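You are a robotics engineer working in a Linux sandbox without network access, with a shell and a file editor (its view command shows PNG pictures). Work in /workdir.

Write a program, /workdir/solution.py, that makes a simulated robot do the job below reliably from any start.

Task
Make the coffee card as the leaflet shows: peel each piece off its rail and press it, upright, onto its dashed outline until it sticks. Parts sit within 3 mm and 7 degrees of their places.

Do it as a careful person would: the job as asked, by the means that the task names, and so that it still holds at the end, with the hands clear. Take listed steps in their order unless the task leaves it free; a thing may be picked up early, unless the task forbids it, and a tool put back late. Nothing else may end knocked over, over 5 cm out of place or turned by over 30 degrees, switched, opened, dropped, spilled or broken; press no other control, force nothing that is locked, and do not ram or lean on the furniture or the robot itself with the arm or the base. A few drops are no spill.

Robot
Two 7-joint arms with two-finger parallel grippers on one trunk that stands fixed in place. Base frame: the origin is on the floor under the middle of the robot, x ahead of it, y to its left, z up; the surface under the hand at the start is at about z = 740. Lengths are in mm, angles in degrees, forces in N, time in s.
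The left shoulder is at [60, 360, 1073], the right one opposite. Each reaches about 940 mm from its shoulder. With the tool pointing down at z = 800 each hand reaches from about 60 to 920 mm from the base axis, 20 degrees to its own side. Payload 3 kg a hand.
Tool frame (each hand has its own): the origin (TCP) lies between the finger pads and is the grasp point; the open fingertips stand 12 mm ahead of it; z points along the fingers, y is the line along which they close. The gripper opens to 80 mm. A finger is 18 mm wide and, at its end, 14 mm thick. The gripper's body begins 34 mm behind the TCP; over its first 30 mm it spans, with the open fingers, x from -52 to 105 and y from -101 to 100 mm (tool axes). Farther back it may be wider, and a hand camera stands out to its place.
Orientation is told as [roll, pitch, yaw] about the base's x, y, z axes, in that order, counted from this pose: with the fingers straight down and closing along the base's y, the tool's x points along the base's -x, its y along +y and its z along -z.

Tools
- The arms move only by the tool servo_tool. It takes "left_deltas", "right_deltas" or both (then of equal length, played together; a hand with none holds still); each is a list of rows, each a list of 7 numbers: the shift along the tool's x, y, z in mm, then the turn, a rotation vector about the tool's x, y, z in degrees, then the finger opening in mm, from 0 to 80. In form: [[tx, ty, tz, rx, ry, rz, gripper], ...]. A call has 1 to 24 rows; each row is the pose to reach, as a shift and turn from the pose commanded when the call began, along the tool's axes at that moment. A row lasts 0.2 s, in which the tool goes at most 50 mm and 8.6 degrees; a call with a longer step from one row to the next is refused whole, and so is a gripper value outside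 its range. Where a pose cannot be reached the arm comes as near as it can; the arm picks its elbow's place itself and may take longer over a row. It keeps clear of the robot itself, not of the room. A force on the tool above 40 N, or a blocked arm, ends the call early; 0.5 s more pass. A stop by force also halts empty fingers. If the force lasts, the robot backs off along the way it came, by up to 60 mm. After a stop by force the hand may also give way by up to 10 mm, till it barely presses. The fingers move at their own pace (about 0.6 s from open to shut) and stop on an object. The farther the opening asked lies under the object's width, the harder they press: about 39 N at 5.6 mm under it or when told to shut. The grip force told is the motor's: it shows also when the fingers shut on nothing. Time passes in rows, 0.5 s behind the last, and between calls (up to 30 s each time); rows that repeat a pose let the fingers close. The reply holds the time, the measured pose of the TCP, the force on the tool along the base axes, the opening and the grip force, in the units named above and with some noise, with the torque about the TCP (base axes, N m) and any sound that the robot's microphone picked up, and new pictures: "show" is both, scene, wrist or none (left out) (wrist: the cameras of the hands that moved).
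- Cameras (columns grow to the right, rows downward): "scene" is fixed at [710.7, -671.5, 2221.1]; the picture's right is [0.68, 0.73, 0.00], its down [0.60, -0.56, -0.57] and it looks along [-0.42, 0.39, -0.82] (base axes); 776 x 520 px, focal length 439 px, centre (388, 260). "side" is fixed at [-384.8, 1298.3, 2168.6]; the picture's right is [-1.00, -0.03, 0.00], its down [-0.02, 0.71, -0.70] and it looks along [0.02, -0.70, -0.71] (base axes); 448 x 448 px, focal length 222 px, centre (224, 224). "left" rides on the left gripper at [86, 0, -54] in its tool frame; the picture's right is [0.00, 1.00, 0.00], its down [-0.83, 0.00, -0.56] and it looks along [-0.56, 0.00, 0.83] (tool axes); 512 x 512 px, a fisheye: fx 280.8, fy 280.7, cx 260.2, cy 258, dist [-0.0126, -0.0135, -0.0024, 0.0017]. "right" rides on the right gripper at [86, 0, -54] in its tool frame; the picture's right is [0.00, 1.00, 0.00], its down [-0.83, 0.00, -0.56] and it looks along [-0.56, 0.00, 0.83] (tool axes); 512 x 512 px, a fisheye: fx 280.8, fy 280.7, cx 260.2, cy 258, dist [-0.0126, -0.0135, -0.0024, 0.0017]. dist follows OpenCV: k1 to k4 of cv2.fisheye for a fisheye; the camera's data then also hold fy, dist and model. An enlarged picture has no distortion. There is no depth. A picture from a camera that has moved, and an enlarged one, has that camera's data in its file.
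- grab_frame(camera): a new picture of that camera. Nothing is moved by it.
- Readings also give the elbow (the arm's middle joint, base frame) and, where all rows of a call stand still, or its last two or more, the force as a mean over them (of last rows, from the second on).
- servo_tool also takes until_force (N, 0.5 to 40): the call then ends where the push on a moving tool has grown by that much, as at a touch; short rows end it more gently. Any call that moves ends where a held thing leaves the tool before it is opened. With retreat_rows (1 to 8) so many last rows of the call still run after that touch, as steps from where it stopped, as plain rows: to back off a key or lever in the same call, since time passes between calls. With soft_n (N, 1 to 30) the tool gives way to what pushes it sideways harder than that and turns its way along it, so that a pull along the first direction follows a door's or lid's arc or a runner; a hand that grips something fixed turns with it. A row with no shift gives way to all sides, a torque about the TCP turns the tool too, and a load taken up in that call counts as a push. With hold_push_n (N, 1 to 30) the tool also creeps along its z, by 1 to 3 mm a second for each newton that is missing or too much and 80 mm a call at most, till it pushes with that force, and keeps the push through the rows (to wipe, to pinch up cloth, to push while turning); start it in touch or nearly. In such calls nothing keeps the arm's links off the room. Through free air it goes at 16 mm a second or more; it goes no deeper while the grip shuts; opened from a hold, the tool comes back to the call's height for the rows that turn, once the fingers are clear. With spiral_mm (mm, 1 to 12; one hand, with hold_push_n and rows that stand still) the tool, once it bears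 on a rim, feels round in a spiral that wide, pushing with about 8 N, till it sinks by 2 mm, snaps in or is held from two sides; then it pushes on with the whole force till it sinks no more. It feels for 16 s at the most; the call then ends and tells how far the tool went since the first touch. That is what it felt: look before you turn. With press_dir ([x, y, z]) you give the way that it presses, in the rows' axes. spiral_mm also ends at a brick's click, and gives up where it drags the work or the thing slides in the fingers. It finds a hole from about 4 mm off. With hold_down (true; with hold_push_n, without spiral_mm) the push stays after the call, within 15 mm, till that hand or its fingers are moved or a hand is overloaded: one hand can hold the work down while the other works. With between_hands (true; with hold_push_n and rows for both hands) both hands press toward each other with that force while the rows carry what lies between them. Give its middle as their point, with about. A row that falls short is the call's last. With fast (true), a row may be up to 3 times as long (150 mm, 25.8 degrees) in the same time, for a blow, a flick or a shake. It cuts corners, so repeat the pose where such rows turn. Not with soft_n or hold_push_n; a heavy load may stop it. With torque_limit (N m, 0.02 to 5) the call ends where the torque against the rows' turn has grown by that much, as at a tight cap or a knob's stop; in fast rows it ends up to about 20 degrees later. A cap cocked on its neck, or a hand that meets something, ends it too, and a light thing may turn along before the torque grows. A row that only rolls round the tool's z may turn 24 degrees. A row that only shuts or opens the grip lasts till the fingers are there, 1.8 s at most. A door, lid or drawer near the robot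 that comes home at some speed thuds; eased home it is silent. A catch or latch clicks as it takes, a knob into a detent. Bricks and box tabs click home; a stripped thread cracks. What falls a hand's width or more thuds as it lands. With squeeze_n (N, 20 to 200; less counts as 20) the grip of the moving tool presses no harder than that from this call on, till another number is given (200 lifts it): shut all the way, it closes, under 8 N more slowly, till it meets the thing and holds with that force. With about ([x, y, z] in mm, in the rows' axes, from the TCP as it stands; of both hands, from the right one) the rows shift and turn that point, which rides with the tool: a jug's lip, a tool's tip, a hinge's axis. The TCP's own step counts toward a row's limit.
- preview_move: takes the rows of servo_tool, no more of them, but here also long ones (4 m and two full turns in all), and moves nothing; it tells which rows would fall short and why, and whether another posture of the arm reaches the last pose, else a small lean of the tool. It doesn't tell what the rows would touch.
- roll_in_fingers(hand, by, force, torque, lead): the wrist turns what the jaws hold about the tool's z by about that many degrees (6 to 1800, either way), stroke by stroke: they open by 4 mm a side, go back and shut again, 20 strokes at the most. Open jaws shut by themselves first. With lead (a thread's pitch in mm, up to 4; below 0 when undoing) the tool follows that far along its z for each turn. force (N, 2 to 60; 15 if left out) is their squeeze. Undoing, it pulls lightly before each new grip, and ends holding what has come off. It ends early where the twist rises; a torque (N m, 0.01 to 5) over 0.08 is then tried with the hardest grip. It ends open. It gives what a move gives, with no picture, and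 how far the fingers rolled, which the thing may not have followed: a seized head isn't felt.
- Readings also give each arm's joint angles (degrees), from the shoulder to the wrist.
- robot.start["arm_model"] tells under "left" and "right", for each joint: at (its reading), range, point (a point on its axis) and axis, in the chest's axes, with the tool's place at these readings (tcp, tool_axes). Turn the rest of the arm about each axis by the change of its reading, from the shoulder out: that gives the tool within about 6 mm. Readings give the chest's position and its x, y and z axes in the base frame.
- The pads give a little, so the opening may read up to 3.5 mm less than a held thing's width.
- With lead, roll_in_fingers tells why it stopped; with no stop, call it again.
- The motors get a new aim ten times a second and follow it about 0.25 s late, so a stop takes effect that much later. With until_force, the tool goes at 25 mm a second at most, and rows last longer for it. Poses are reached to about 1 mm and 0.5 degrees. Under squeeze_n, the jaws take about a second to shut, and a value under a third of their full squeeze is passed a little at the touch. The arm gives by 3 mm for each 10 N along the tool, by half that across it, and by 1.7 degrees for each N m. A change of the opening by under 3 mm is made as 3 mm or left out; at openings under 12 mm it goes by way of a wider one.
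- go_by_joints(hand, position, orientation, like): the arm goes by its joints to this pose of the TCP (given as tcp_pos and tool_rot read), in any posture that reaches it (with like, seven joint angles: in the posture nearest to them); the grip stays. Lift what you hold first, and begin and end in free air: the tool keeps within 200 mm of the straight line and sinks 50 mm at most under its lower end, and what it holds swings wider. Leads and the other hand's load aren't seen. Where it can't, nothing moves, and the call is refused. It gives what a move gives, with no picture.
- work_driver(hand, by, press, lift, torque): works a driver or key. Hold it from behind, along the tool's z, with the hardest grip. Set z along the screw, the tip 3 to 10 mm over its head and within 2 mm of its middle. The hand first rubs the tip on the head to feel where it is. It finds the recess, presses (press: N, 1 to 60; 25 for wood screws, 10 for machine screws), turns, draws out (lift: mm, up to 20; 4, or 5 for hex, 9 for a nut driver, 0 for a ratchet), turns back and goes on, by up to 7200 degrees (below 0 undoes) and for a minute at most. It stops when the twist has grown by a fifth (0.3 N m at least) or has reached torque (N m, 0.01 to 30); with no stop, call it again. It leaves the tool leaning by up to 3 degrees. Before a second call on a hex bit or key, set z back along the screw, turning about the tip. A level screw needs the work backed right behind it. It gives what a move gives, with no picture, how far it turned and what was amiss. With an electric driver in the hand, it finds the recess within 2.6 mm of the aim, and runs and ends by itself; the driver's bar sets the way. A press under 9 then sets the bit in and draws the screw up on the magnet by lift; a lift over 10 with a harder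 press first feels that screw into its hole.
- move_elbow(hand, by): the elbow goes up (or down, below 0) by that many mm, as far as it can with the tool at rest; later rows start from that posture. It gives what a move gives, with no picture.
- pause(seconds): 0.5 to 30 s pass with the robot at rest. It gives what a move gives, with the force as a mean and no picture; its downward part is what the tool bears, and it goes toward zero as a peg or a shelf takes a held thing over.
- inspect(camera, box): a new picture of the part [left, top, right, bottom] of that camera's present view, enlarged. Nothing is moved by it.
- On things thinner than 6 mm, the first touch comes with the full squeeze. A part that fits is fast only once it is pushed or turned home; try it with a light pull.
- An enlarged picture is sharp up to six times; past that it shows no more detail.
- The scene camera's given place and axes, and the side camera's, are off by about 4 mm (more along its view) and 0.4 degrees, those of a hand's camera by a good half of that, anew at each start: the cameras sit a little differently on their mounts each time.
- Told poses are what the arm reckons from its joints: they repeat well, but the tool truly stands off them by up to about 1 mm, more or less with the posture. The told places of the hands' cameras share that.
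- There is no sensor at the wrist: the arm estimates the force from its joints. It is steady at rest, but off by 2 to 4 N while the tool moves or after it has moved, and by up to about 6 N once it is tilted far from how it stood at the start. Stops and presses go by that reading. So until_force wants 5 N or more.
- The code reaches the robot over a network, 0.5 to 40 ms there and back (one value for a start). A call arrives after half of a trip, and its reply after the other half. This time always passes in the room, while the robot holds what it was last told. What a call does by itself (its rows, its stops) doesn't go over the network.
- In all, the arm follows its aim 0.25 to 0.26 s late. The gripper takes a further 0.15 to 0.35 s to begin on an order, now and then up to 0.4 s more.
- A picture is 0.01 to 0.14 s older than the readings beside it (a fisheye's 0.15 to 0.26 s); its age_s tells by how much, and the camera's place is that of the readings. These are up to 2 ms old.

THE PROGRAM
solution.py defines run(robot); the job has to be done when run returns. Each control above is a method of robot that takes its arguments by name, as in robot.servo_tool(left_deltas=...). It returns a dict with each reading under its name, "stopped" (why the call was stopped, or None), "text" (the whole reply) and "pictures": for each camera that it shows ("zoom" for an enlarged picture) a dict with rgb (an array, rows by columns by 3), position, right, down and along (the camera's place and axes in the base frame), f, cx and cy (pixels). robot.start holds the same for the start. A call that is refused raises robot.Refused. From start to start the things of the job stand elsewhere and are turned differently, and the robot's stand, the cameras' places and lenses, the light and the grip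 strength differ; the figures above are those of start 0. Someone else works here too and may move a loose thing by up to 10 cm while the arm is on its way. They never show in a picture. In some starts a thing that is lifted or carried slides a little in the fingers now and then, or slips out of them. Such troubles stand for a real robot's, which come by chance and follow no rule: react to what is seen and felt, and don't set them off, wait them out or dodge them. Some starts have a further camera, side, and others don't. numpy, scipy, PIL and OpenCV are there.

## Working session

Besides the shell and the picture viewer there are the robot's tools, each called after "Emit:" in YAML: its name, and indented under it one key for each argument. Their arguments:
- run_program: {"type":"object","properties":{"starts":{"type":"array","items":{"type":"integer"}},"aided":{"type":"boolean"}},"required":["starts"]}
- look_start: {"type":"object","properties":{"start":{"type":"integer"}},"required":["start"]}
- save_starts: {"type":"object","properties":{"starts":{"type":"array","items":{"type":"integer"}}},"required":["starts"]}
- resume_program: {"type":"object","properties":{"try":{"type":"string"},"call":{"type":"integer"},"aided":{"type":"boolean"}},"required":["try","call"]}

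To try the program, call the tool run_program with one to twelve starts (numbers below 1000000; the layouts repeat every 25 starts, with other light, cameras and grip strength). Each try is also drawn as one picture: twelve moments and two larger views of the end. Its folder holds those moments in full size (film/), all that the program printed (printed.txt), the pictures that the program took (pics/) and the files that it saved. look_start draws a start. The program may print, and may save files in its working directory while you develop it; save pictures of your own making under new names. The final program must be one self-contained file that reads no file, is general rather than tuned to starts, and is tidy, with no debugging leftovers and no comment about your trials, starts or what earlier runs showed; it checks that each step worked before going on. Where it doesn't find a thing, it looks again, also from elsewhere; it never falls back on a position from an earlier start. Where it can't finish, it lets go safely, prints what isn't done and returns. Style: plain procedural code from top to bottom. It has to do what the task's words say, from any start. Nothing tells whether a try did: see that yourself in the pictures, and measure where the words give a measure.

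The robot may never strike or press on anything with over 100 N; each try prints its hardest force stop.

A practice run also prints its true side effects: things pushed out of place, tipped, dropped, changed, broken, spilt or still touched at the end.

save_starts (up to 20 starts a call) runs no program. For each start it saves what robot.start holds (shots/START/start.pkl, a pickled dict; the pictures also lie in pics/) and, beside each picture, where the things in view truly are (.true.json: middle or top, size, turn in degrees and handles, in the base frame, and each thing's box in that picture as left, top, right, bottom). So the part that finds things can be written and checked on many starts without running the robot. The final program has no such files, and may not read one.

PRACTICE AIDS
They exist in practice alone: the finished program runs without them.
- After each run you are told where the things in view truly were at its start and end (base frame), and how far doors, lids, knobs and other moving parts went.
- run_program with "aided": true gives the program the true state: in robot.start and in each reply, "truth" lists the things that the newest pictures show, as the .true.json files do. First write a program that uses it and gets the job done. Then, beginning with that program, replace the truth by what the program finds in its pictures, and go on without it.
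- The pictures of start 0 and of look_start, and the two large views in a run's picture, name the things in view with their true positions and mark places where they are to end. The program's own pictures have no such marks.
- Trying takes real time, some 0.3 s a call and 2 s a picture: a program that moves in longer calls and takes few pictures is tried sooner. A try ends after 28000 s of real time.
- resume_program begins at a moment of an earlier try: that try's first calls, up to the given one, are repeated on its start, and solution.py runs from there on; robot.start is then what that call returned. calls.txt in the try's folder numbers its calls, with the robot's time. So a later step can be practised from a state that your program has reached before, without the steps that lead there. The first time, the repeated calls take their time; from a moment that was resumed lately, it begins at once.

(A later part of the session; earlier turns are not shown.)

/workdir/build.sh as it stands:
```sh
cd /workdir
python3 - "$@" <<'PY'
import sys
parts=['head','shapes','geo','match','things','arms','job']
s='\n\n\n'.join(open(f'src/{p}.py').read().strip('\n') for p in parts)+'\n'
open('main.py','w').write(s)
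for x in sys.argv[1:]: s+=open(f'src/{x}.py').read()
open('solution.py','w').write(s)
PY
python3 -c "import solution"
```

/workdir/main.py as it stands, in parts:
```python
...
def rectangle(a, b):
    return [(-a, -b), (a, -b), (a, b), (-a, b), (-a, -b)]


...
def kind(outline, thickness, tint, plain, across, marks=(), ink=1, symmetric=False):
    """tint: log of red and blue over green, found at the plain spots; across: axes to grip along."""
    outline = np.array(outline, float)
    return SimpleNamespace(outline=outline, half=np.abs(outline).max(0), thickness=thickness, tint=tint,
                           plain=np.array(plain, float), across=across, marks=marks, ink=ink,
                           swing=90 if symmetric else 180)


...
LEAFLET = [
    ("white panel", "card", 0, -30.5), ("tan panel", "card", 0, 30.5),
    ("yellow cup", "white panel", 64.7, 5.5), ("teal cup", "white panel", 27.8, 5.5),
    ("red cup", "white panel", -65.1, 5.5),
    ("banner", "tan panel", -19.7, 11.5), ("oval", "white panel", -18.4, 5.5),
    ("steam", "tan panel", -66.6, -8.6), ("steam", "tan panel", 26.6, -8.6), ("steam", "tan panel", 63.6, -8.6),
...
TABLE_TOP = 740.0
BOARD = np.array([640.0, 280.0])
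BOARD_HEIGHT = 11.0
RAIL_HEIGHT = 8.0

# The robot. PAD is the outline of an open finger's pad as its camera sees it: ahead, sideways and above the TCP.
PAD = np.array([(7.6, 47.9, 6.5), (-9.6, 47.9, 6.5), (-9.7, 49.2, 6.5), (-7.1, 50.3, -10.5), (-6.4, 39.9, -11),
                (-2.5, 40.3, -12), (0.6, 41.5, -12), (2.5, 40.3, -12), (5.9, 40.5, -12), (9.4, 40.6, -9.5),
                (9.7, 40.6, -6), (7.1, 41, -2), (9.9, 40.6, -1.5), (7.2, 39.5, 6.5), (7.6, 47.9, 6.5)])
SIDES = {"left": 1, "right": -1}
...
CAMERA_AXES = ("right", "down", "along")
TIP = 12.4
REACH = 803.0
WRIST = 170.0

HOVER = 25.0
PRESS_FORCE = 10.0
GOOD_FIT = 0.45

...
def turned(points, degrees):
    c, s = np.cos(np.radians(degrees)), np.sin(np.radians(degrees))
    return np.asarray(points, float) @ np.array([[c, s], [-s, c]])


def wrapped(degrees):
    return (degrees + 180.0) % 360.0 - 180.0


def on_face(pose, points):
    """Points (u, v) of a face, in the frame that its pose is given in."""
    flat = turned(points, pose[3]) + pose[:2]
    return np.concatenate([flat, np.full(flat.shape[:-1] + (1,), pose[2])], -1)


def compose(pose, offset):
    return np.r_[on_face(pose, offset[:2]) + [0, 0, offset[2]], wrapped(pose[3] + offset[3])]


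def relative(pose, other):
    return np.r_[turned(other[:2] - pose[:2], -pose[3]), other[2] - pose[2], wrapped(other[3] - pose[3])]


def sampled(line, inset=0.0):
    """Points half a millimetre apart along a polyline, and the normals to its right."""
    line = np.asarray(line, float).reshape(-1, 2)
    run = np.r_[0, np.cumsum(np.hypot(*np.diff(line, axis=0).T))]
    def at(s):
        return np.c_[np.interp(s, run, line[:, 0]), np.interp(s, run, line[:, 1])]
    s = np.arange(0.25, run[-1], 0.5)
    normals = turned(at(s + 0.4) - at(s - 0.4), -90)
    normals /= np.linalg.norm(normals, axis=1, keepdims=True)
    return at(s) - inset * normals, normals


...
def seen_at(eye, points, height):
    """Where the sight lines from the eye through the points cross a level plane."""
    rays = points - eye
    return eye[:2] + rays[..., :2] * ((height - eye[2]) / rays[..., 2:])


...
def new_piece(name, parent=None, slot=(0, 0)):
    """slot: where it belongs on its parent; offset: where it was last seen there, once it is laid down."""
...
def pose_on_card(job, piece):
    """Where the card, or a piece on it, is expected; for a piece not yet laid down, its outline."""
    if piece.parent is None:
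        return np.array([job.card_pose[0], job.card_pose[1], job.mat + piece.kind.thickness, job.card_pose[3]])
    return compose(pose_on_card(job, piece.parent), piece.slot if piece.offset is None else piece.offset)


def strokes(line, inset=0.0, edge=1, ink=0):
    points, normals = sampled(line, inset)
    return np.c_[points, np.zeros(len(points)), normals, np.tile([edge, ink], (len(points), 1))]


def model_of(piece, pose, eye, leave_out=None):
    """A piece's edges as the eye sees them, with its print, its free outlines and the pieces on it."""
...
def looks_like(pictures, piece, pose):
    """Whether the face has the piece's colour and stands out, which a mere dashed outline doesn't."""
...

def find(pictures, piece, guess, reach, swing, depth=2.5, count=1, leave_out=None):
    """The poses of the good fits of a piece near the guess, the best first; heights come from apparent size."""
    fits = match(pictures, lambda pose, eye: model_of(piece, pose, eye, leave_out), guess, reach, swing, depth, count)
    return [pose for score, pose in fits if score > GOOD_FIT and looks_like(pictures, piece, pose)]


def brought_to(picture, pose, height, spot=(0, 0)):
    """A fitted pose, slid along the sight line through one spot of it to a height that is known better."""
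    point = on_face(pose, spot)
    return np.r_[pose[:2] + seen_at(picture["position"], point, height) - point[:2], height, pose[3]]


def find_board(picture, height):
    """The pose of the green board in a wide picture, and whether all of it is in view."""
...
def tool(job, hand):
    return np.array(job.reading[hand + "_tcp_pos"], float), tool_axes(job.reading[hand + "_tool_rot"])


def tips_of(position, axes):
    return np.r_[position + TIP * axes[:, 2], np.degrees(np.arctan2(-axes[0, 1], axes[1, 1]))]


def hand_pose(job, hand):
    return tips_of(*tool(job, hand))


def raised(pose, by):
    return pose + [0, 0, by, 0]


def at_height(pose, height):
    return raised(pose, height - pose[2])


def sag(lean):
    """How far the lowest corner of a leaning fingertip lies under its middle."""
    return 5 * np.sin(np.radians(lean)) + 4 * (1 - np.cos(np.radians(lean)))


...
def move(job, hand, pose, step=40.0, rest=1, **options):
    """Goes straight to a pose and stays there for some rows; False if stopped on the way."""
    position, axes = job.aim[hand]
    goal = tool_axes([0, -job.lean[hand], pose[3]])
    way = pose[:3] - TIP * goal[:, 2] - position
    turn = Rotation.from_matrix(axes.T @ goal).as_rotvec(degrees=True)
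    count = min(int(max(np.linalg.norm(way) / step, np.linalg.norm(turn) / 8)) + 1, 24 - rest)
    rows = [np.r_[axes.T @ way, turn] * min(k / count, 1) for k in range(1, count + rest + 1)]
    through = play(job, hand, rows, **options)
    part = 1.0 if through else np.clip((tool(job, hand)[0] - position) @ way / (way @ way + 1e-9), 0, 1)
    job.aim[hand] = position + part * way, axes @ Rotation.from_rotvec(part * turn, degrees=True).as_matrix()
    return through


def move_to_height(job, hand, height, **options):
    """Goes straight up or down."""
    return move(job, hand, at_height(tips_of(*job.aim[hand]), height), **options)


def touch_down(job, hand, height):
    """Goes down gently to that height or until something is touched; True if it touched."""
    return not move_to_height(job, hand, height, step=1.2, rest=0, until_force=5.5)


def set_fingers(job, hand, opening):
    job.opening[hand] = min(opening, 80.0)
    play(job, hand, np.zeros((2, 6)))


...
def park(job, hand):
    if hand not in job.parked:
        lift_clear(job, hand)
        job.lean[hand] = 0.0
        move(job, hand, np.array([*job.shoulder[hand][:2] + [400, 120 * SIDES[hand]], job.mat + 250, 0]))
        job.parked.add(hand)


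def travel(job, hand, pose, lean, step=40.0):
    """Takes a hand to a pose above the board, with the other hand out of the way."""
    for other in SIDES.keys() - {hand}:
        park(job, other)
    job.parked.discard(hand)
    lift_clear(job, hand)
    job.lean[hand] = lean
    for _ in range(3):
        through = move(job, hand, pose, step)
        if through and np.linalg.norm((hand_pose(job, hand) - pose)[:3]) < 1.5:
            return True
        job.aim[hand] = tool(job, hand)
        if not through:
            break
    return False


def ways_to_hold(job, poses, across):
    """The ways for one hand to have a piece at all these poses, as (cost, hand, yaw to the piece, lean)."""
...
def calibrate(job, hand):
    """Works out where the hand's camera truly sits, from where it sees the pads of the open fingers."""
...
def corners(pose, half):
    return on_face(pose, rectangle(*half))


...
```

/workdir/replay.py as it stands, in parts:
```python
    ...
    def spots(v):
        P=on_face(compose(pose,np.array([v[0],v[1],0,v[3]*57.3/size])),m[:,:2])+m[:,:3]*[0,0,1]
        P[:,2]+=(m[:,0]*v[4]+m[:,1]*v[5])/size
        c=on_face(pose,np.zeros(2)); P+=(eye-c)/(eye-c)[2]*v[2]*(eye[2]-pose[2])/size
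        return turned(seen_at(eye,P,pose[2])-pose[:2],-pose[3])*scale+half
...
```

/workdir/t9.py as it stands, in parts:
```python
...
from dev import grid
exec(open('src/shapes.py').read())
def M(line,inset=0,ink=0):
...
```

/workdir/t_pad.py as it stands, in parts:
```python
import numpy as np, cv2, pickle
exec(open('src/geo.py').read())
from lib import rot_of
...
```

View /workdir/my/a.png

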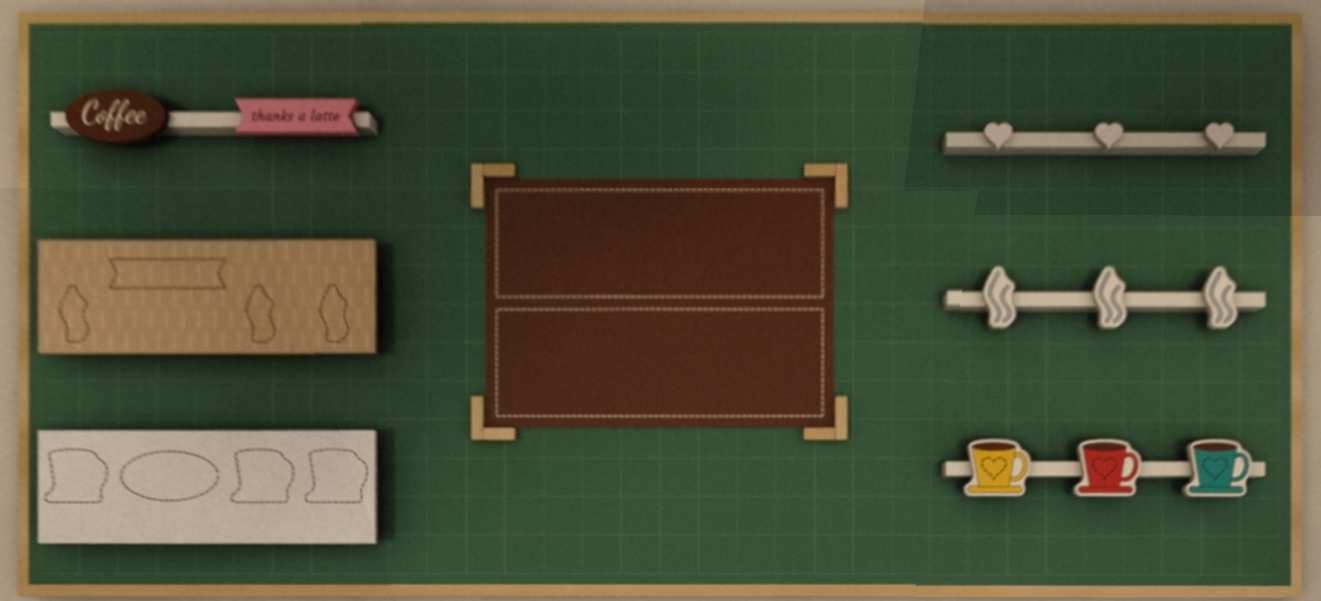

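```bash
cd /workdir && cp -r src src_019 && python3 - <<'E'
import re
def sub(path,old,new):
    s=open(path).read(); assert s.count(old)==1,(path,old,s.count(old)); open(path,'w').write(s.replace(old,new))
sub('src/shapes.py','''PAD = np.array([(7.6, 47.9, 6.5), (-9.6, 47.9, 6.5), (-9.7, 49.2, 6.5), (-7.1, 50.3, -10.5), (-6.4, 39.9, -11),
                (-2.5, 40.3, -12), (0.6, 41.5, -12), (2.5, 40.3, -12), (5.9, 40.5, -12), (9.4, 40.6, -9.5),
                (9.7, 40.6, -6), (7.1, 41, -2), (9.9, 40.6, -1.5), (7.2, 39.5, 6.5), (7.6, 47.9, 6.5)])''',
'''PAD = np.array([(7.6, 47.9, 5.6), (-9.6, 47.9, 5.6), (-9.7, 49.2, 5.6), (-7.1, 50.3, -11.4), (-6.4, 39.9, -11.9),
                (-2.5, 40.3, -12.9), (0.6, 41.5, -12.9), (2.5, 40.3, -12.9), (5.9, 40.5, -12.9), (9.4, 40.6, -10.4),
                (9.7, 40.6, -6.9), (7.1, 41, -2.9), (9.9, 40.6, -2.4), (7.2, 39.5, 5.6), (7.6, 47.9, 5.6)])''')
sub('src/shapes.py','''PRESS_FORCE = 10.0
GOOD_FIT = 0.45''','''PRESS_FORCE = 12.0
FAIR_FIT, GOOD_FIT, SURE_FIT = 0.28, 0.45, 0.68''')
sub('src/shapes.py','RAIL_HEIGHT = 8.0\n','RAIL_HEIGHT = 8.0\nRAIL_WIDTH = 7.0\n')
sub('src/shapes.py','TIP = 12.4\n','TIP = 12.4\nTIP_WIDTH = 17.0\n')

sub('src/things.py','''def find(pictures, piece, guess, reach, swing, depth=2.5, count=1, leave_out=None):
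    """The poses of the good fits of a piece near the guess, the best first; heights come from apparent size."""
    fits = match(pictures, lambda pose, eye: model_of(piece, pose, eye, leave_out), guess, reach, swing, depth, count)
    return [pose for score, pose in fits if score > GOOD_FIT and looks_like(pictures, piece, pose)]
''','''def find(pictures, piece, guess, reach, swing, depth=0.0, count=1, least=GOOD_FIT, leave_out=None):
    """The poses of the good fits of a piece near the guess, the best first; with depth, apparent size sets heights."""
    fits = match(pictures, lambda pose, eye: model_of(piece, pose, eye, leave_out), guess, reach, swing, depth, count)
    return [pose for score, pose in fits if score > least and looks_like(pictures, piece, pose)]
''')
sub('src/things.py','''def brought_to(picture, pose, height, spot=(0, 0)):
    """A fitted pose, slid along the sight line through one spot of it to a height that is known better."""
    point = on_face(pose, spot)
    return np.r_[pose[:2] + seen_at(picture["position"], point, height) - point[:2], height, pose[3]]
''','''def brought_to(picture, pose, height):
    """A fitted pose, slid along its sight line to a height that is known better."""
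    return np.r_[seen_at(picture["position"], pose[:3], height), height, pose[3]]
''')
sub('src/things.py','''def strokes(''','''def over_card(job, pose):
    return (np.abs(relative(job.card_pose, pose)[:2]) < job.card.kind.half + 5).all()


def strokes(''')
sub('src/geo.py','''def sampled(''','''def inverse(offset):
    return relative(offset, np.zeros(4))


def sampled(''')

sub('src/arms.py','''def sag(lean):
    """How far the lowest corner of a leaning fingertip lies under its middle."""
    return 5 * np.sin(np.radians(lean)) + 4 * (1 - np.cos(np.radians(lean)))
''','''def sag(lean, width=TIP_WIDTH):
    """How far the middle of a leaning fingertip stays above a support of that width."""
    return width / 2 * np.sin(np.radians(lean))
''')
sub('src/arms.py','''    """Goes straight to a pose and stays there for some rows; False if stopped on the way."""''',
'''    """Goes straight to a pose and stays there for some rows; False if it was stopped or fell short."""''')
sub('src/arms.py','''    part = 1.0 if through else np.clip((tool(job, hand)[0] - position) @ way / (way @ way + 1e-9), 0, 1)
    job.aim[hand] = position + part * way, axes @ Rotation.from_rotvec(part * turn, degrees=True).as_matrix()
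    return through
''','''
    # Rows count from the pose last commanded: keep track of it, and let the readings draw out what drifts.
    gone = tool(job, hand)[0] - position
    part = 1.0 if through else np.clip(gone @ way / (way @ way + 1e-9), 0, 1)
    miss = gone - part * way
    if np.linalg.norm(miss[:2]) > 5:
        job.aim[hand] = tool(job, hand)
        return False
    job.aim[hand] = (position + part * way + 0.25 * miss * (np.linalg.norm(miss) < 2.5),
                     axes @ Rotation.from_rotvec(part * turn, degrees=True).as_matrix())
    return through
''')
sub('src/arms.py','''    for _ in range(3):
        through = move(job, hand, pose, step)
        if through and np.linalg.norm((hand_pose(job, hand) - pose)[:3]) < 1.5:
            return True
        job.aim[hand] = tool(job, hand)
        if not through:
            break
    return False
''','''    for _ in range(3):
        if move(job, hand, pose, step, rest=3) and np.linalg.norm((hand_pose(job, hand) - pose)[:3]) < 2:
            return True
        job.aim[hand] = tool(job, hand)
        if job.reading["stopped"]:
            break
    return False
''')
E
cat > src/job.py <<'E'
# ---------------------------------------------------------------- the job

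def overlook(job, hand):
    """Brings the hand's camera high over the board, trying from several places. False if the board isn't seen."""
    for elsewhere in ([0, 0], [0, 200], [0, -200], [-100, 0]):
        middle = job.board[:2] + elsewhere
        for _ in range(2):
            travel(job, hand, np.array([min(middle[0], 750) - 20, middle[1], job.mat + 310, 0]), 0.0)
            board, whole = find_board(take_picture(job, hand), job.mat)
            if board is None:
                break
            if whole and np.linalg.norm(board[:2] - middle) < 70:
                job.board = board
                return True
            middle = board[:2]
    return False


def survey(job, hand, names):
    """Looks over the whole board for the card and for the loose pieces of these kinds. False without the card."""
    if not overlook(job, hand):
        return False
    pictures = [take_picture(job, hand, corners(compose(job.board, np.r_[BOARD * [u, v], 0, 0]), BOARD / [5.6, 3.6]))
                for u in (0, -1 / 3, 1 / 3) for v in (-1 / 4, 1 / 4)]
    for reach, swing, least in ((40, 3, SURE_FIT), (110, 15, GOOD_FIT)):
        for card in find(pictures, job.card, raised(job.board, 1), reach, swing, depth=6, least=least):
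            job.card_pose = brought_to(pictures[0], card, job.mat + 1)
            job.loose = {name: find_loose(job, pictures, name) for name in names}
            return True
    return False


def find_loose(job, pictures, name):
    """The poses of the loose pieces of one kind: upright as on their rails or, failing that, turned any way."""
    same = [piece for piece in job.pieces if piece.name == name]
    taken = [pose_on_card(job, piece) for piece in same if piece.stuck]
    piece, poses = same[-1], []
    guess = raised(job.board, RAIL_HEIGHT + piece.kind.thickness)
    for swing, depth, least in ((3, 2.5, SURE_FIT), (20, 8, SURE_FIT), (piece.kind.swing, 8, GOOD_FIT)):
        if len(taken + poses) < len(same):
            for pose in find(pictures, piece, guess, BOARD / 2, swing, depth, len(same) + 6, least):
                pose = brought_to(pictures[0], pose, guess[2])
                if all(np.linalg.norm((pose - other)[:2]) > 12 for other in taken + poses):
                    poses.append(pose)
    return poses[:len(same) - len(taken)]


def choose(job, piece):
    """Which loose piece to take for this outline, one astray on the card first, and by which hand, yaw and lean."""
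    place = pose_on_card(job, piece)
    ways = [(not over_card(job, pose), cost, index, hand, yaw, lean)
            for index, pose in enumerate(job.loose.get(piece.name, ()))
            for cost, hand, yaw, lean in ways_to_hold(job, [pose, place], piece.kind.across)]
    return min(ways)[2:] if ways else None


def holding(job, hand, width):
    return abs(job.reading[hand + "_finger_gap"] - width + 0.5) < 2.5 and job.reading[hand + "_grip_force"] > 5


def let_go(job, hand, width):
    set_fingers(job, hand, width + 6)
    move_to_height(job, hand, job.mat + RAIL_HEIGHT + HOVER, step=8.0, rest=2)


def pick_up(job, piece, pose, hand, yaw, lean, width):
    """Pinches the piece by its edges and peels it off. Gives its pose relative to the hand, or None."""
    thickness, grasp = piece.kind.thickness, np.array([0, 0, 0, yaw])
    job.opening[hand] = width + 6
    if not travel(job, hand, at_height(compose(pose, grasp), job.mat + RAIL_HEIGHT + HOVER), lean):
        return None
    picture = take_picture(job, hand, corners(pose, piece.kind.half + 15))
    fits = find([picture], piece, at_height(pose, job.mat + 5 + thickness), 14, 8, depth=6)
    if not fits:
        return None
    on_rail = fits[0][2] - thickness - job.mat > RAIL_HEIGHT / 2 and not over_card(job, fits[0])
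    pose = brought_to(picture, fits[0], job.mat + (RAIL_HEIGHT if on_rail else 3) + thickness)

    # The fingertips feel for what the piece lies on; where they straddle its rail, they find the mat.
    move(job, hand, raised(compose(pose, grasp), 10), step=12.0, rest=0)
    move_to_height(job, hand, pose[2] + 2 + sag(lean), step=5.0, rest=0, until_force=8)
    if not touch_down(job, hand, job.mat - 6):
        return None
    touch = hand_pose(job, hand)[2]
    if on_rail and touch - sag(lean) > job.mat + RAIL_HEIGHT / 2:
        bottom = touch - sag(lean, RAIL_WIDTH)
    else:
        bottom = touch - sag(lean) + RAIL_HEIGHT * on_rail
    if on_rail and abs(bottom - RAIL_HEIGHT - job.mat) < 1.5:
        job.mat = bottom - RAIL_HEIGHT
    pose = brought_to(picture, fits[0], bottom + thickness)

    move(job, hand, at_height(compose(pose, grasp), max(bottom - 0.5, touch + 0.2)), step=4.0, rest=0)
    set_fingers(job, hand, width + 2)
    set_fingers(job, hand, width - 2)
    held = relative(hand_pose(job, hand), pose)
    if not holding(job, hand, width):
        return None
    move_to_height(job, hand, bottom + 4, step=1.5, rest=0)
    move_to_height(job, hand, job.mat + RAIL_HEIGHT + HOVER, step=8.0, rest=0)
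    return held if holding(job, hand, width) else None


def picture_of_outline(job, hand, piece, pose):
    """A picture of the piece at that pose and of the parent around its outline."""
    limit = piece.parent.kind.half + 8
    around = (piece.slot[:2] + np.array(rectangle(*piece.kind.half + 45))).clip(-limit, limit)
    return take_picture(job, hand, np.vstack([on_face(pose_on_card(job, piece.parent), around),
                                              corners(pose, piece.kind.half + 6)]))


def find_parent(job, picture, piece, leave_out=None):
    """Finds what the piece goes on, and with it where the card lies now. False if it isn't seen."""
    guess = pose_on_card(job, piece.parent)
    for parent in find([picture], piece.parent, guess, 12, 3, leave_out=leave_out):
        job.card_pose = compose(parent, relative(guess, job.card_pose))
        return True
    return False


def find_held(job, picture, piece, hand, held):
    """The piece's pose relative to the hand as the picture shows it, since it may have slid in the fingers."""
    tips = hand_pose(job, hand)
    score, pose = match([picture], lambda pose, eye: model_of(piece, pose, eye), compose(tips, held), 9, 12, 0)[0]
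    return relative(tips, pose) if score > FAIR_FIT else held


def release_pose(job, piece, held, hand):
    """Where the hand has the piece right over its outline, with neither it nor the fingertips quite touching."""
    pose = compose(pose_on_card(job, piece), inverse(held))
    return at_height(pose, max(pose[2], pose_on_card(job, piece.parent)[2] + sag(job.lean[hand])) + 0.6)


def lay_down(job, piece, held, hand, width):
    """Carries the piece low to its outline, lines it up by what the camera shows, and lets it go there."""
    lean = job.lean[hand]
    for height in (HOVER, HOVER + 15, HOVER):
        travel(job, hand, raised(release_pose(job, piece, held, hand), height), lean, step=25.0)
        if not holding(job, hand, width):
            return False
        picture = picture_of_outline(job, hand, piece, compose(hand_pose(job, hand), held))
        held = find_held(job, picture, piece, hand, held)
        shade = raised(compose(hand_pose(job, hand), held), -1.5)
        picture["blind"].append((shade, -piece.kind.half - 3, piece.kind.half + 3))
        if find_parent(job, picture, piece):
            break
        if height > HOVER:
            survey(job, hand, [])
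    else:
        return False

    move(job, hand, raised(release_pose(job, piece, held, hand), 14), step=8.0, rest=0)
    for _ in range(3):
        move(job, hand, raised(release_pose(job, piece, held, hand), 3.5), step=4.0, rest=2)
        if not holding(job, hand, width):
            return False
        picture = take_picture(job, hand, corners(compose(hand_pose(job, hand), held), piece.kind.half + 12))
        now = find_held(job, picture, piece, hand, held)
        if close_to(now, held, 1.2, 3):
            break
        held = now
    move(job, hand, release_pose(job, piece, held, hand), step=1.2, rest=0, until_force=5.5)
    let_go(job, hand, width)
    return True


def close_to(pose, other, distance, angle):
    return np.linalg.norm((pose - other)[:2]) < distance and abs(wrapped(pose[3] - other[3])) < angle


def check_place(job, piece, hand):
    """Measures how the piece lies on its parent, from a second place if need be. False if either isn't seen."""
    piece.offset = None
    for _ in range(2):
        picture = picture_of_outline(job, hand, piece, pose_on_card(job, piece))
        if find_parent(job, picture, piece, leave_out=piece):
            for pose in find([picture], piece, pose_on_card(job, piece), 10, 15):
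                piece.offset = relative(pose_on_card(job, piece.parent), pose)
                return True
        job.opening[hand] = 80.0
        move(job, hand, compose(hand_pose(job, hand), np.array([0, 0, 15, 0])), step=10.0, rest=3)
    return False


def push(job, hand, spot):
    """Presses on one spot until the force is felt, and rises again. False if it isn't."""
    move(job, hand, raised(spot, 10), step=20.0, rest=0)
    move(job, hand, raised(spot, 3), step=4.0, rest=2)
    idle, force = job.reading[hand + "_ft_force"][2], 0.0
    if touch_down(job, hand, spot[2] - 7) and hand_pose(job, hand)[2] > spot[2] - 1.8:
        # A yielding arm slides outward under load; aiming a little inward keeps the fingertips on the spot.
        inward = job.shoulder[hand][:2] - spot[:2]
        direction = np.array([*0.25 * inward / np.linalg.norm(inward), -1, 0])
        surface = tips_of(*job.aim[hand])
        for depth in (7.5, 9.5, 11.5):
            if force < PRESS_FORCE:
                move(job, hand, surface + depth * direction, step=1.2, rest=5)
                force = job.reading[hand + "_ft_force"][2] - idle
        move(job, hand, surface, step=2.5, rest=0)
    move_to_height(job, hand, spot[2] + 10, step=5.0, rest=0)
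    return force >= PRESS_FORCE


def press(job, piece, hand, yaw):
    """Presses the piece on with the shut fingertips, a long one at three spots. True if all were pressed."""
    pose, pressed = pose_on_card(job, piece), True
    set_fingers(job, hand, 0.0)
    for u in (0, -45, 45) if piece.kind.half[0] > 60 else (0,):
        spot = compose(pose, np.array([u, 0, 0, 0]))
        lean = job.lean[hand] = min((way for way in ways_to_hold(job, [spot], "uv") if way[1:3] == (hand, yaw)),
                                    default=[15])[-1]
        fingertips = compose(compose(spot, np.array([0, 0, sag(lean), yaw])), np.array([4 * (lean > 0), 0, 0, 0]))
        pressed &= push(job, hand, fingertips) or push(job, hand, fingertips)
    move(job, hand, compose(spot, np.array([0, 0, 10, yaw])), rest=0)
    job.opening[hand] = min(2 * piece.kind.half.max() + 10, 80.0)
    move(job, hand, compose(pose, np.array([0, 0, HOVER, yaw])), step=20.0, rest=3)
    return pressed


def add_piece(job, piece):
    """Takes one piece from wherever it lies to its outline and sticks it on; tries anew where a step fails."""
    hand = "left"
    for attempt in range(8):
        way = choose(job, piece)
        if way:
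            index, hand, yaw, lean = way
            width = 2 * piece.kind.half[1 if yaw % 180 == 0 else 0]
            held = pick_up(job, piece, job.loose[piece.name].pop(index), hand, yaw, lean, width)
            if held is None or not lay_down(job, piece, held, hand, width):
                let_go(job, hand, width)
            elif check_place(job, piece, hand):
                if not close_to(piece.offset, piece.slot, min(1.9 + 0.3 * attempt, 2.7), 4 + 0.3 * attempt):
                    job.loose[piece.name].append(pose_on_card(job, piece))
                    piece.offset = None
                    continue
                piece.stuck = press(job, piece, hand, yaw) and check_place(job, piece, hand)
                if piece.stuck:
                    return True
                piece.offset = None
        survey(job, hand, {other.name for other in job.pieces if not other.stuck})
    return False


def run(robot):
    start = robot.start
    card = new_piece("card")
    pieces = []
    for name, onto, u, v in LEAFLET:
        pieces.append(new_piece(name, next(piece for piece in [card, *pieces] if piece.name == onto), (u, v)))
    shoulder = {hand: np.array(start["chest position"])
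                + np.array(start["arm_model"][hand]["point"][0]) @ np.array(start["chest axes"]) for hand in SIDES}
    between_hands = (np.array(start["left_tcp_pos"]) + start["right_tcp_pos"]) / 2
    job = SimpleNamespace(robot=robot, reading=start, shoulder=shoulder, card=card, pieces=pieces, card_pose=None,
                          loose={}, mat=TABLE_TOP + BOARD_HEIGHT, board=between_hands + [150, 0, 0], parked=set(),
                          opening=dict.fromkeys(SIDES, 80.0), lean=dict.fromkeys(SIDES, 0.0), mount={}, mount_error={})
    job.aim = {hand: tool(job, hand) for hand in SIDES}
    try:
        for hand in SIDES:
            if not calibrate(job, hand):
                park(job, hand)
                calibrate(job, hand)
        if any(survey(job, hand, {piece.name for piece in pieces}) for hand in SIDES):
            for piece in pieces:
                if not add_piece(job, piece):
                    break
    except robot.Refused as refusal:
        print("The robot refused a move:", refusal)
    for hand in SIDES:
        park(job, hand)
    for piece in pieces:
        if not piece.stuck:
            print(f"Not done: the {piece.name} isn't stuck on the {piece.parent.name}.")
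        elif not close_to(piece.offset, piece.slot, 3, 7):
            print(f"Not done: the {piece.name} sticks off its outline.")
E
cat > src/devtail.py <<'E'


# ======================= development only
import time as _time
_log = []
_J = [None]
def L(*a):
    t = _J[0].reading.get('clock', 0) if _J[0] else 0
    _log.append('%6.1f ' % t + ' '.join(str(np.round(x, 2).tolist()) if isinstance(x, (np.ndarray, float, np.floating)) else str(x) for x in a))
    open('log.txt', 'a').write(_log[-1] + '\n')
_npic = [0]; _goal = [None]
_match = match
_last = [None]
def match(pictures, model_at, guess, reach, swing, depth, count=1):
    t = _time.process_time(); r = _match(pictures, model_at, guess, reach, swing, depth, count)
    _last[0] = ([round(float(f[0]), 2) for f in r], r[0][1], 'dz', r[0][1][2] - guess[2], 'guess', guess, 't %.1f' % (_time.process_time() - t))
    return r
_find = find
def find(pictures, piece, *a, **k):
    r = _find(pictures, piece, *a, **k)
    L('    find', piece.name, 'pic', _npic[0], 'n', len(r), *_last[0])
    return r
_fh = find_held
def find_held(job, picture, piece, hand, held):
    r = _fh(job, picture, piece, hand, held)
    L('    held', piece.name, 'pic', _npic[0], _last[0][0], 'shift', r - held, 'now', r)
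    if not close_to(r, held, 2.5, 5): _ev('SLID(%.1f,%.1f,%.0f)' % tuple((r - held)[[0, 1, 3]]))
    if r is held: _ev('HELD?')
    return r
_take = take_picture
def take_picture(job, hand, points=None):
    p = _take(job, hand, points); _npic[0] += 1
    import pickle
    pickle.dump({k: v for k, v in p.items() if k != 'rgb'}, open('p%03d.pkl' % _npic[0], 'wb'))
    return p
_play = play
def play(job, hand, rows, **o):
    _J[0] = job
    ok = _play(job, hand, rows, **o); r = job.reading
    L('        ', hand[0], len(rows), np.round(hand_pose(job, hand), 1), 'err', np.round(hand_pose(job, hand) - _goal[0], 1) if _goal[0] is not None else '', 'F', r[hand + '_ft_force'], 'gap', r[hand + '_finger_gap'], r[hand + '_grip_force'], (r['stopped'] or '').replace('the force on the tool changed by as much as was asked', 'TOUCH').split('; the commanded')[0][:160], ('SOUND ' + str(r['sound'])) if r.get('sound') else '')
    return ok
_move = move
def move(job, hand, pose, step=40.0, rest=1, **o):
    _goal[0] = pose; return _move(job, hand, pose, step, rest, **o)
_sum = []
def _wrap(name, show):
    f = globals()[name]
    def g(*a, **k):
        _J[0] = a[0]; L(' ', name, '...'); r = f(*a, **k); L(' ', name, '=>', *show(a, r)); return r
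    globals()[name] = g
def _ev(s):
    _sum.append(s); open('sum.txt', 'w').write(' '.join(_sum) + '\n'); return s
_wrap('calibrate', lambda a, r: (r, _last[0][0], a[0].mount_error[a[1]]))
_wrap('survey', lambda a, r: (r, _ev('S' if r else 'S!'), a[0].board, {k: len(v) for k, v in a[0].loose.items()}))
_wrap('choose', lambda a, r: (_ev('\n' + a[1].name + ' ' + (('%s/%d/%d' % (r[1][0], r[2], r[3])) if r else 'NONE')),))
_wrap('pick_up', lambda a, r: (r, 'mat', a[0].mat, _ev('PICKFAIL') if r is None else ''))
_wrap('lay_down', lambda a, r: (r, _ev('LAYFAIL') if not r else ''))
_wrap('check_place', lambda a, r: (r, _ev('UNSEEN' if not r else '%.1f,%.1f,%.1f' % tuple((a[1].offset - a[1].slot)[[0, 1, 3]]))))
_wrap('press', lambda a, r: (r, _ev('P' if r else 'PRESSFAIL')))
_st = {}
_rp = release_pose
def release_pose(job, piece, held, hand):
    r = _rp(job, piece, held, hand); _st['goal'] = r; _st['slot'] = pose_on_card(job, piece); return r
_lg = let_go
def let_go(job, hand, width):
    _st['tips'] = hand_pose(job, hand); return _lg(job, hand, width)
_cp = check_place
def check_place(job, piece, hand):
    r = _cp(job, piece, hand)
    if r and _st.get('tips') is not None:
        g, t = _st['goal'], _st.pop('tips'); s1, s2, p = _st['slot'], compose(pose_on_card(job, piece.parent), piece.slot), pose_on_card(job, piece)
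        T = lambda d: np.round(turned(d[:2], -g[3]) * [-1, 1], 2)
        L('  ERR', piece.name.replace(' ', '_'), hand, round(g[3]), job.lean[hand], 'arm', *T(t - g), 'held', *T(p - compose(t, relative(g, s1))), 'parent', *T(s1 - s2), 'total', *T(p - s2), 'turn', wrapped(p[3] - s2[3]), 'dz', t[2] - g[2])
    return r
_run = run
def run(robot):
    t = _time.time()
    try: _run(robot)
    finally:
        L('END real', _time.time() - t)
        print(' '.join(x.strip() for x in _sum if 'FAIL' in x or 'UNSEEN' in x or 'NONE' in x or x[0] in 'SH'))
E
sh build.sh devtail && python3 -m pyflakes main.py 2>/dev/null; wc -l main.py
```

```text
822 main.py
```

```bash
cd /workdir && python3 - <<'E'
s=open('src/job.py').read()
s=s.replace("    move(job, hand, compose(spot, np.array([0, 0, 10, yaw])), rest=0)\n","")
open('src/job.py','w').write(s)
E
sh build.sh devtail
```

```text
(no output)
```

Emit:
run_program:
  starts: [0,1,12,23]

```text
start 0: the program ran to its end; ended at 662 s after 477 calls; force stops 0; side effects: none; picture: runs/020_start0/film.png
truly, at the start (base frame, mm): tan ribbed panel middle [680.0, 285.0, 760.0], turned -90.0 degrees; white lower panel middle [585.0, 285.0, 760.0], turned -90.0 degrees; red cup cutout middle [595.0, -165.0, 761.0], turned -90.0 degrees; steam cutout middle [680.0, -166.0, 761.0], turned -90.0 degrees; teal cup cutout middle [595.0, -220.0, 761.0], turned -90.0 degrees; steam cutout middle [680.0, -221.0, 761.0], turned -90.0 degrees; yellow cup cutout middle [595.0, -110.0, 761.0], turned -90.0 degrees; steam cutout middle [680.0, -111.0, 761.0], turned -90.0 degrees; oval coffee label middle [770.0, 330.0, 761.0], turned -90.0 degrees; pink greeting banner middle [770.0, 240.0, 761.0], turned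 -90.0 degrees; large brown card middle [680.0, 60.0, 751.0], turned -90.0 degrees; green project board middle [680.0, 60.0, 749.0], turned -90.0 degrees
truly, at the end (base frame, mm): tan ribbed panel middle [709.0, 62.0, 753.0], turned -90.0 degrees; white lower panel middle [647.0, 64.0, 753.0], turned -90.0 degrees; red cup cutout middle [653.0, 129.0, 755.0], turned -91.0 degrees; steam cutout middle [699.0, -2.0, 755.0], turned -90.0 degrees; small heart cutout middle [653.0, 0.0, 758.0], turned -89.0 degrees; teal cup cutout middle [653.0, 35.0, 755.0], turned -90.0 degrees; steam cutout middle [699.0, 36.0, 755.0], turned -89.0 degrees; small heart cutout middle [653.0, 37.0, 758.0], turned -90.0 degrees; yellow cup cutout middle [653.0, -1.0, 755.0], turned -90.0 degrees; steam cutout middle [700.0, 129.0, 755.0], turned -90.0 degrees; small heart cutout middle [653.0, 131.0, 758.0], turned -89.0 degrees; oval coffee label middle [653.0, 82.0, 755.0], turned -90.0 degrees; pink greeting banner middle [720.0, 82.0, 755.0], turned -90.0 degrees
S SLID(-8.0,0.6,7) SLID(8.3,-0.4,352)

start 1: the program ran to its end; ended at 541 s after 329 calls; force stops 0; side effects: none; picture: runs/020_start1/film.png
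truly, at the start (base frame, mm): tan ribbed panel middle [680.0, 385.0, 760.0], turned -90.0 degrees; white lower panel middle [585.0, 385.0, 760.0], turned -90.0 degrees; red cup cutout middle [595.0, -65.0, 761.0], turned -90.0 degrees; steam cutout middle [680.0, -66.0, 761.0], turned -90.0 degrees; small heart cutout middle [760.0, -65.0, 761.0], turned -90.0 degrees; teal cup cutout middle [595.0, -120.0, 761.0], turned -90.0 degrees; steam cutout middle [680.0, -121.0, 761.0], turned -90.0 degrees; small heart cutout middle [760.0, -120.0, 761.0], turned -90.0 degrees; yellow cup cutout middle [595.0, -10.0, 761.0], turned -90.0 degrees; steam cutout middle [680.0, -11.0, 761.0], turned -90.0 degrees; oval coffee label middle [770.0, 430.0, 761.0], turned -90.0 degrees; pink greeting banner middle [770.0, 340.0, 761.0], turned -90.0 degrees; large brown card middle [680.0, 160.0, 751.0], turned -90.0 degrees; green project board middle [680.0, 160.0, 749.0], turned -90.0 degrees
truly, at the end (base frame, mm): tan ribbed panel middle [707.0, 160.0, 753.0], turned -90.0 degrees; white lower panel middle [650.0, 161.0, 753.0], turned -90.0 degrees; red cup cutout middle [596.0, -64.0, 761.0], turned -90.0 degrees; steam cutout middle [680.0, -66.0, 761.0], turned -90.0 degrees; small heart cutout middle [761.0, -65.0, 761.0], turned -90.0 degrees; teal cup cutout middle [596.0, -119.0, 761.0], turned -90.0 degrees; steam cutout middle [680.0, -121.0, 761.0], turned -90.0 degrees; small heart cutout middle [760.0, -120.0, 761.0], turned -90.0 degrees; yellow cup cutout middle [596.0, -9.0, 761.0], turned -90.0 degrees; steam cutout middle [681.0, -11.0, 761.0], turned -90.0 degrees; small heart cutout middle [761.0, -10.0, 761.0], turned -90.0 degrees; oval coffee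 label middle [772.0, 430.0, 761.0], turned -90.0 degrees; pink greeting banner middle [772.0, 340.0, 761.0], turned -90.0 degrees; stamped yellow t-shirt middle [532.0, -780.0, 742.0], its own corners (two of the hem, then the upper outer ends) [[300.0, -613.0, 742.0], [300.0, -946.0, 742.0], [646.0, -1032.0, 743.0], [646.0, -527.0, 743.0]], the middle of its top edge [734.0, -780.0, 742.0], 100% lying open
Not done: the tan panel isn't stuck on the card.
Not done: the yellow cup isn't stuck on the white panel.
Not done: the teal cup isn't stuck on the white panel.
Not done: the red cup isn't stuck on the white panel.
Not done: the banner isn't stuck on the tan panel.
Not done: the oval isn't stuck on the white panel.
Not done: the steam isn't stuck on the tan panel.
Not done: the steam isn't stuck on the tan panel.
Not done: the steam isn't stuck on the tan panel.
Not done: the heart isn't stuck on the red cup.
Not done: the heart isn't stuck on the teal cup.
Not done: the heart isn't stuck on the yellow cup.
S S! LAYFAIL S PICKFAIL S PICKFAIL S PICKFAIL S PICKFAIL S PICKFAIL S PICKFAIL S PICKFAIL S

start 12: the program ran to its end; ended at 682 s after 502 calls; force stops 0; side effects: none; picture: runs/020_start12/film.png
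truly, at the start (base frame, mm): tan ribbed panel middle [730.0, 285.0, 760.0], turned -90.0 degrees; white lower panel middle [635.0, 285.0, 760.0], turned -90.0 degrees; red cup cutout middle [645.0, -165.0, 761.0], turned -90.0 degrees; steam cutout middle [730.0, -166.0, 761.0], turned -90.0 degrees; teal cup cutout middle [645.0, -220.0, 761.0], turned -90.0 degrees; steam cutout middle [730.0, -221.0, 761.0], turned -90.0 degrees; yellow cup cutout middle [645.0, -110.0, 761.0], turned -90.0 degrees; steam cutout middle [730.0, -111.0, 761.0], turned -90.0 degrees; oval coffee label middle [820.0, 330.0, 761.0], turned -90.0 degrees; pink greeting banner middle [820.0, 240.0, 761.0], turned -90.0 degrees; green project board middle [730.0, 60.0, 749.0], turned -90.0 degrees; large brown card middle [730.0, 60.0, 751.0], turned -90.0 degrees
truly, at the end (base frame, mm): tan ribbed panel middle [758.0, 60.0, 753.0], turned -90.0 degrees; white lower panel middle [697.0, 61.0, 753.0], turned -89.0 degrees; red cup cutout middle [702.0, 126.0, 755.0], turned -90.0 degrees; steam cutout middle [750.0, 33.0, 755.0], turned -89.0 degrees; small heart cutout middle [703.0, 36.0, 758.0], turned -88.0 degrees; teal cup cutout middle [703.0, 34.0, 755.0], turned -89.0 degrees; steam cutout middle [750.0, -4.0, 755.0], turned -89.0 degrees; yellow cup cutout middle [703.0, -3.0, 755.0], turned -90.0 degrees; steam cutout middle [748.0, 126.0, 755.0], turned -90.0 degrees; small heart cutout middle [703.0, -2.0, 758.0], turned -88.0 degrees; oval coffee label middle [702.0, 80.0, 755.0], turned -89.0 degrees; pink greeting banner middle [769.0, 79.0, 755.0], turned -90.0 degrees
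S LAYFAIL S SLID(-0.6,0.0,-5) SLID(-0.4,-0.1,-7) SLID(-8.2,2.8,16) SLID(7.9,-2.2,343) SLID(-8.4,1.8,6) SLID(8.5,-2.2,353)

start 23: the program ran to its end; ended at 586 s after 424 calls; force stops 0; side effects: none; picture: runs/020_start23/film.png
truly, at the start (base frame, mm): tan ribbed panel middle [730.0, 235.0, 760.0], turned -90.0 degrees; white lower panel middle [635.0, 235.0, 760.0], turned -90.0 degrees; red cup cutout middle [645.0, -215.0, 761.0], turned -90.0 degrees; steam cutout middle [730.0, -216.0, 761.0], turned -90.0 degrees; teal cup cutout middle [645.0, -270.0, 761.0], turned -90.0 degrees; steam cutout middle [730.0, -271.0, 761.0], turned -90.0 degrees; yellow cup cutout middle [645.0, -160.0, 761.0], turned -90.0 degrees; steam cutout middle [730.0, -161.0, 761.0], turned -90.0 degrees; oval coffee label middle [820.0, 280.0, 761.0], turned -90.0 degrees; pink greeting banner middle [820.0, 190.0, 761.0], turned -90.0 degrees; large brown card middle [730.0, 10.0, 751.0], turned -90.0 degrees; green project board middle [730.0, 10.0, 749.0], turned -90.0 degrees
truly, at the end (base frame, mm): tan ribbed panel middle [760.0, 11.0, 753.0], turned -90.0 degrees; white lower panel middle [698.0, 11.0, 753.0], turned -90.0 degrees; red cup cutout middle [704.0, 76.0, 755.0], turned -90.0 degrees; steam cutout middle [751.0, 77.0, 755.0], turned -91.0 degrees; small heart cutout middle [704.0, -16.0, 758.0], turned -88.0 degrees; teal cup cutout middle [704.0, -17.0, 755.0], turned -90.0 degrees; steam cutout middle [750.0, -16.0, 755.0], turned -90.0 degrees; small heart cutout middle [704.0, 78.0, 758.0], turned -90.0 degrees; yellow cup cutout middle [704.0, -55.0, 755.0], turned -90.0 degrees; steam cutout middle [751.0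, -53.0, 755.0], turned -91.0 degrees; small heart cutout middle [704.0, -53.0, 758.0], turned -89.0 degrees; oval coffee label middle [704.0, 28.0, 755.0], turned -91.0 degrees; pink greeting banner middle [772.0, 30.0, 755.0], turned -89.0 degrees
S
```

```bash
cd /workdir && for s in 0 1 12 23; do echo "== $s"; cat runs/020_start$s/sum.txt | tr '\n' '|'; echo; done; cat > errs.py <<'E'
import sys,glob,re,numpy as np
np.set_printoptions(suppress=True,precision=2,linewidth=170)
rows={}
for a in sys.argv[1:]:
  for f in glob.glob(f'runs/{a}*/log.txt'):
    for l in open(f):
        if ' ERR ' in l:
            w=l.split(); n=w[2].split('_')[-1] if 'cup' in w[2] else w[2]; n+=' lean' if float(w[5])>0 else ''
            rows.setdefault(n,[]).append([float(w[i]) for i in (7,8,10,11,13,14,16,17,19,21)])
print('arm x y, held x y, parent x y, total x y, turn, dz')
for n,r in sorted(rows.items()):
    r=np.array(r); print(n.ljust(12),str(len(r)).rjust(3),'mean',r.mean(0),'\n'+' '*17+'sd  ',r.std(0),'max %.1f'%np.hypot(r[:,6],r[:,7]).max())
E
python3 errs.py 020
```

```text
== 0
S |white panel l/0/0 -8.5,-0.3,0.1 |white panel l/0/0 -10.3,0.5,0.1 |white panel l/0/0 -9.2,-0.7,0.2 |white panel l/0/0 -1.6,-0.1,0.2 P -1.8,-0.2,0.1 |tan panel l/0/0 -0.2,0.1,0.0 P -0.3,0.1,0.1 |yellow cup r/180/0 -0.2,-0.1,0.1 P -0.1,-0.2,0.0 |teal cup r/180/0 0.5,-0.0,0.1 P 0.4,-0.1,-0.0 |red cup l/0/0 -0.1,0.5,-0.5 P -0.2,0.4,-0.5 |banner l/0/0 -0.9,-0.9,-0.0 P -0.8,-0.8,0.0 |oval l/0/0 -0.4,-0.3,-0.4 P -0.4,-0.3,-0.5 |steam l/90/0 0.3,0.1,0.0 P 0.4,0.1,0.1 |steam r/90/0 -0.2,-0.5,0.5 P -0.3,-0.5,0.5 |steam r/90/0 0.0,-0.9,0.2 P 0.0,-0.9,0.0 |heart r/180/0 -0.0,0.6,0.7 P -0.0,0.6,0.8 |heart r/180/0 0.1,0.8,-0.1 P 0.2,0.9,-0.2 |heart r/180/0 SLID(-8.0,0.6,7) SLID(8.3,-0.4,352) 0.9,0.4,0.4 P 0.9,0.4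,0.5|
== 1
S |white panel l/0/0 -8.6,-0.0,-0.0 |white panel l/0/0 -10.0,-0.2,-0.2 |white panel l/0/0 -9.4,0.1,0.2 |white panel l/0/0 -10.2,-0.2,0.4 |white panel l/0/0 -10.0,-0.3,0.4 |white panel l/0/0 -9.6,0.2,0.2 |white panel l/0/0 -1.3,-1.0,0.4 P -1.2,-1.0,0.3 |tan panel l/0/0 S! LAYFAIL S |tan panel l/0/0 PICKFAIL S |tan panel l/0/0 PICKFAIL S |tan panel l/0/0 PICKFAIL S |tan panel l/0/0 PICKFAIL S |tan panel l/0/0 PICKFAIL S |tan panel l/0/0 PICKFAIL S |tan panel l/0/0 PICKFAIL S|
== 12
S |white panel l/0/0 -8.6,-0.1,-0.1 |white panel l/0/0 -10.1,0.1,0.2 |white panel l/0/0 -9.5,-0.2,0.2 |white panel l/0/0 -1.9,-0.4,0.3 P -1.7,-0.4,0.4 |tan panel l/0/0 0.2,-0.0,-0.0 P 0.2,-0.0,0.0 |yellow cup r/180/0 -0.3,0.0,-0.2 P -0.3,0.0,-0.2 |teal cup r/180/0 LAYFAIL S |teal cup l/0/0 -0.3,-0.2,-0.0 P -0.3,-0.2,0.0 |red cup l/0/0 0.2,0.4,-0.8 P 0.2,0.4,-0.8 |banner l/0/0 0.1,-0.5,-0.9 P 0.1,-0.6,-0.8 |oval l/0/0 -0.4,-0.2,-0.3 P -0.3,-0.2,-0.1 |steam l/90/10 0.8,-0.6,-0.2 P 0.6,-0.7,-0.2 |steam r/90/0 SLID(-0.6,0.0,-5) 0.5,0.2,0.1 P 0.4,0.3,0.3 |steam r/90/0 SLID(-0.4,-0.1,-7) 0.4,-0.1,0.0 P 0.4,-0.0,0.0 |heart r/180/10 0.7,0.8,-0.4 P 0.7,0.8,-0.5 |heart r/180/0 SLID(-8.2,2.8,16) SLID(7.9,-2.2,343) -0.1,0.5,1.0 P -0.1,0.5,1.0 |heart r/180/0 SLID(-8.4,1.8,6) SLID(8.5,-2.2,353) 0.5,0.2,0.7 P 0.5,0.2,0.7|
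== 23
S |white panel l/0/0 -0.5,0.2,0.0 P -0.5,0.0,0.0 |tan panel l/0/0 0.1,0.5,0.0 P 0.0,0.3,0.1 |yellow cup r/180/0 1.1,0.3,0.2 P 1.2,0.3,0.2 |teal cup r/180/0 0.4,0.0,0.1 P 0.4,0.0,0.1 |red cup r/180/0 0.4,0.2,-0.4 P 0.5,0.2,-0.4 |banner l/0/0 -0.3,0.1,0.6 P 0.8,0.1,0.4 |oval l/0/0 0.3,0.4,0.0 P 1.0,0.7,-2.0 |steam r/90/10 0.3,0.0,-0.5 P 0.4,-0.1,-0.8 |steam r/90/0 -0.3,-0.5,-0.4 P -0.2,-0.5,-0.4 |steam r/90/0 -0.1,0.0,-0.8 P -0.1,0.0,-0.7 |heart r/180/0 -0.5,0.5,-0.4 P -0.5,0.5,-0.4 |heart r/180/0 0.4,0.7,1.8 P 0.4,0.7,1.7 |heart r/180/0 -0.4,0.8,-0.2 P -0.4,0.8,-0.2|
arm x y, held x y, parent x y, total x y, turn, dz
banner         3 mean [ 0.14 -0.32  0.03 -0.18  0.2   0.07  0.36 -0.43 -0.1   0.1 ] 
                 sd   [0.29 0.18 0.28 0.37 0.3  0.06 0.38 0.42 0.6  0.41] max 1.2
cup            9 mean [-0.2   0.02  0.53 -0.05 -0.09  0.05  0.24  0.02 -0.17 -0.1 ] 
                 sd   [0.25 0.29 0.42 0.37 0.26 0.33 0.42 0.26 0.32 0.37] max 1.2
heart          8 mean [-0.39 -0.48  0.53 -0.08 -0.04  0.    0.11 -0.56  0.49  0.34] 
                 sd   [0.22 0.21 0.38 0.2  0.34 0.17 0.45 0.21 0.66 0.27] max 1.0
heart lean     1 mean [-0.05 -0.34  0.69 -0.52  0.04  0.06  0.68 -0.81 -0.37 -0.1 ] 
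                 sd   [0. 0. 0. 0. 0. 0. 0. 0. 0. 0.] max 1.1
oval           3 mean [-0.09 -0.03  0.22 -0.01  0.04  0.04  0.18 -0.   -0.24  0.27] 
                 sd   [0.3  0.32 0.1  0.2  0.2  0.07 0.34 0.31 0.2  0.52] max 0.5
steam          7 mean [ 0.02  0.04  0.17  0.02  0.06 -0.12  0.24 -0.06 -0.05 -0.07] 
                 sd   [0.49 0.19 0.37 0.19 0.17 0.17 0.37 0.31 0.38 0.44] max 0.9
steam lean     2 mean [-0.25  0.    0.21 -0.06  0.34 -0.49  0.29 -0.55 -0.36  0.23] 
                 sd   [0.04 0.19 0.22 0.03 0.07 0.01 0.33 0.21 0.19 0.1 ] max 1.0
tan_panel      3 mean [-0.11  0.18  0.04  0.62  0.05 -0.63 -0.01  0.17  0.02  1.23] 
                 sd   [0.12 0.18 0.15 0.41 0.09 0.78 0.19 0.22 0.02 0.05] max 0.5
white_panel   16 mean [-0.13  0.25  0.57 -0.2   7.   -0.18  7.44 -0.13  0.16  0.26] 
                 sd   [0.29 0.26 0.61 0.44 3.98 0.27 3.59 0.35 0.17 0.33] max 10.3
```

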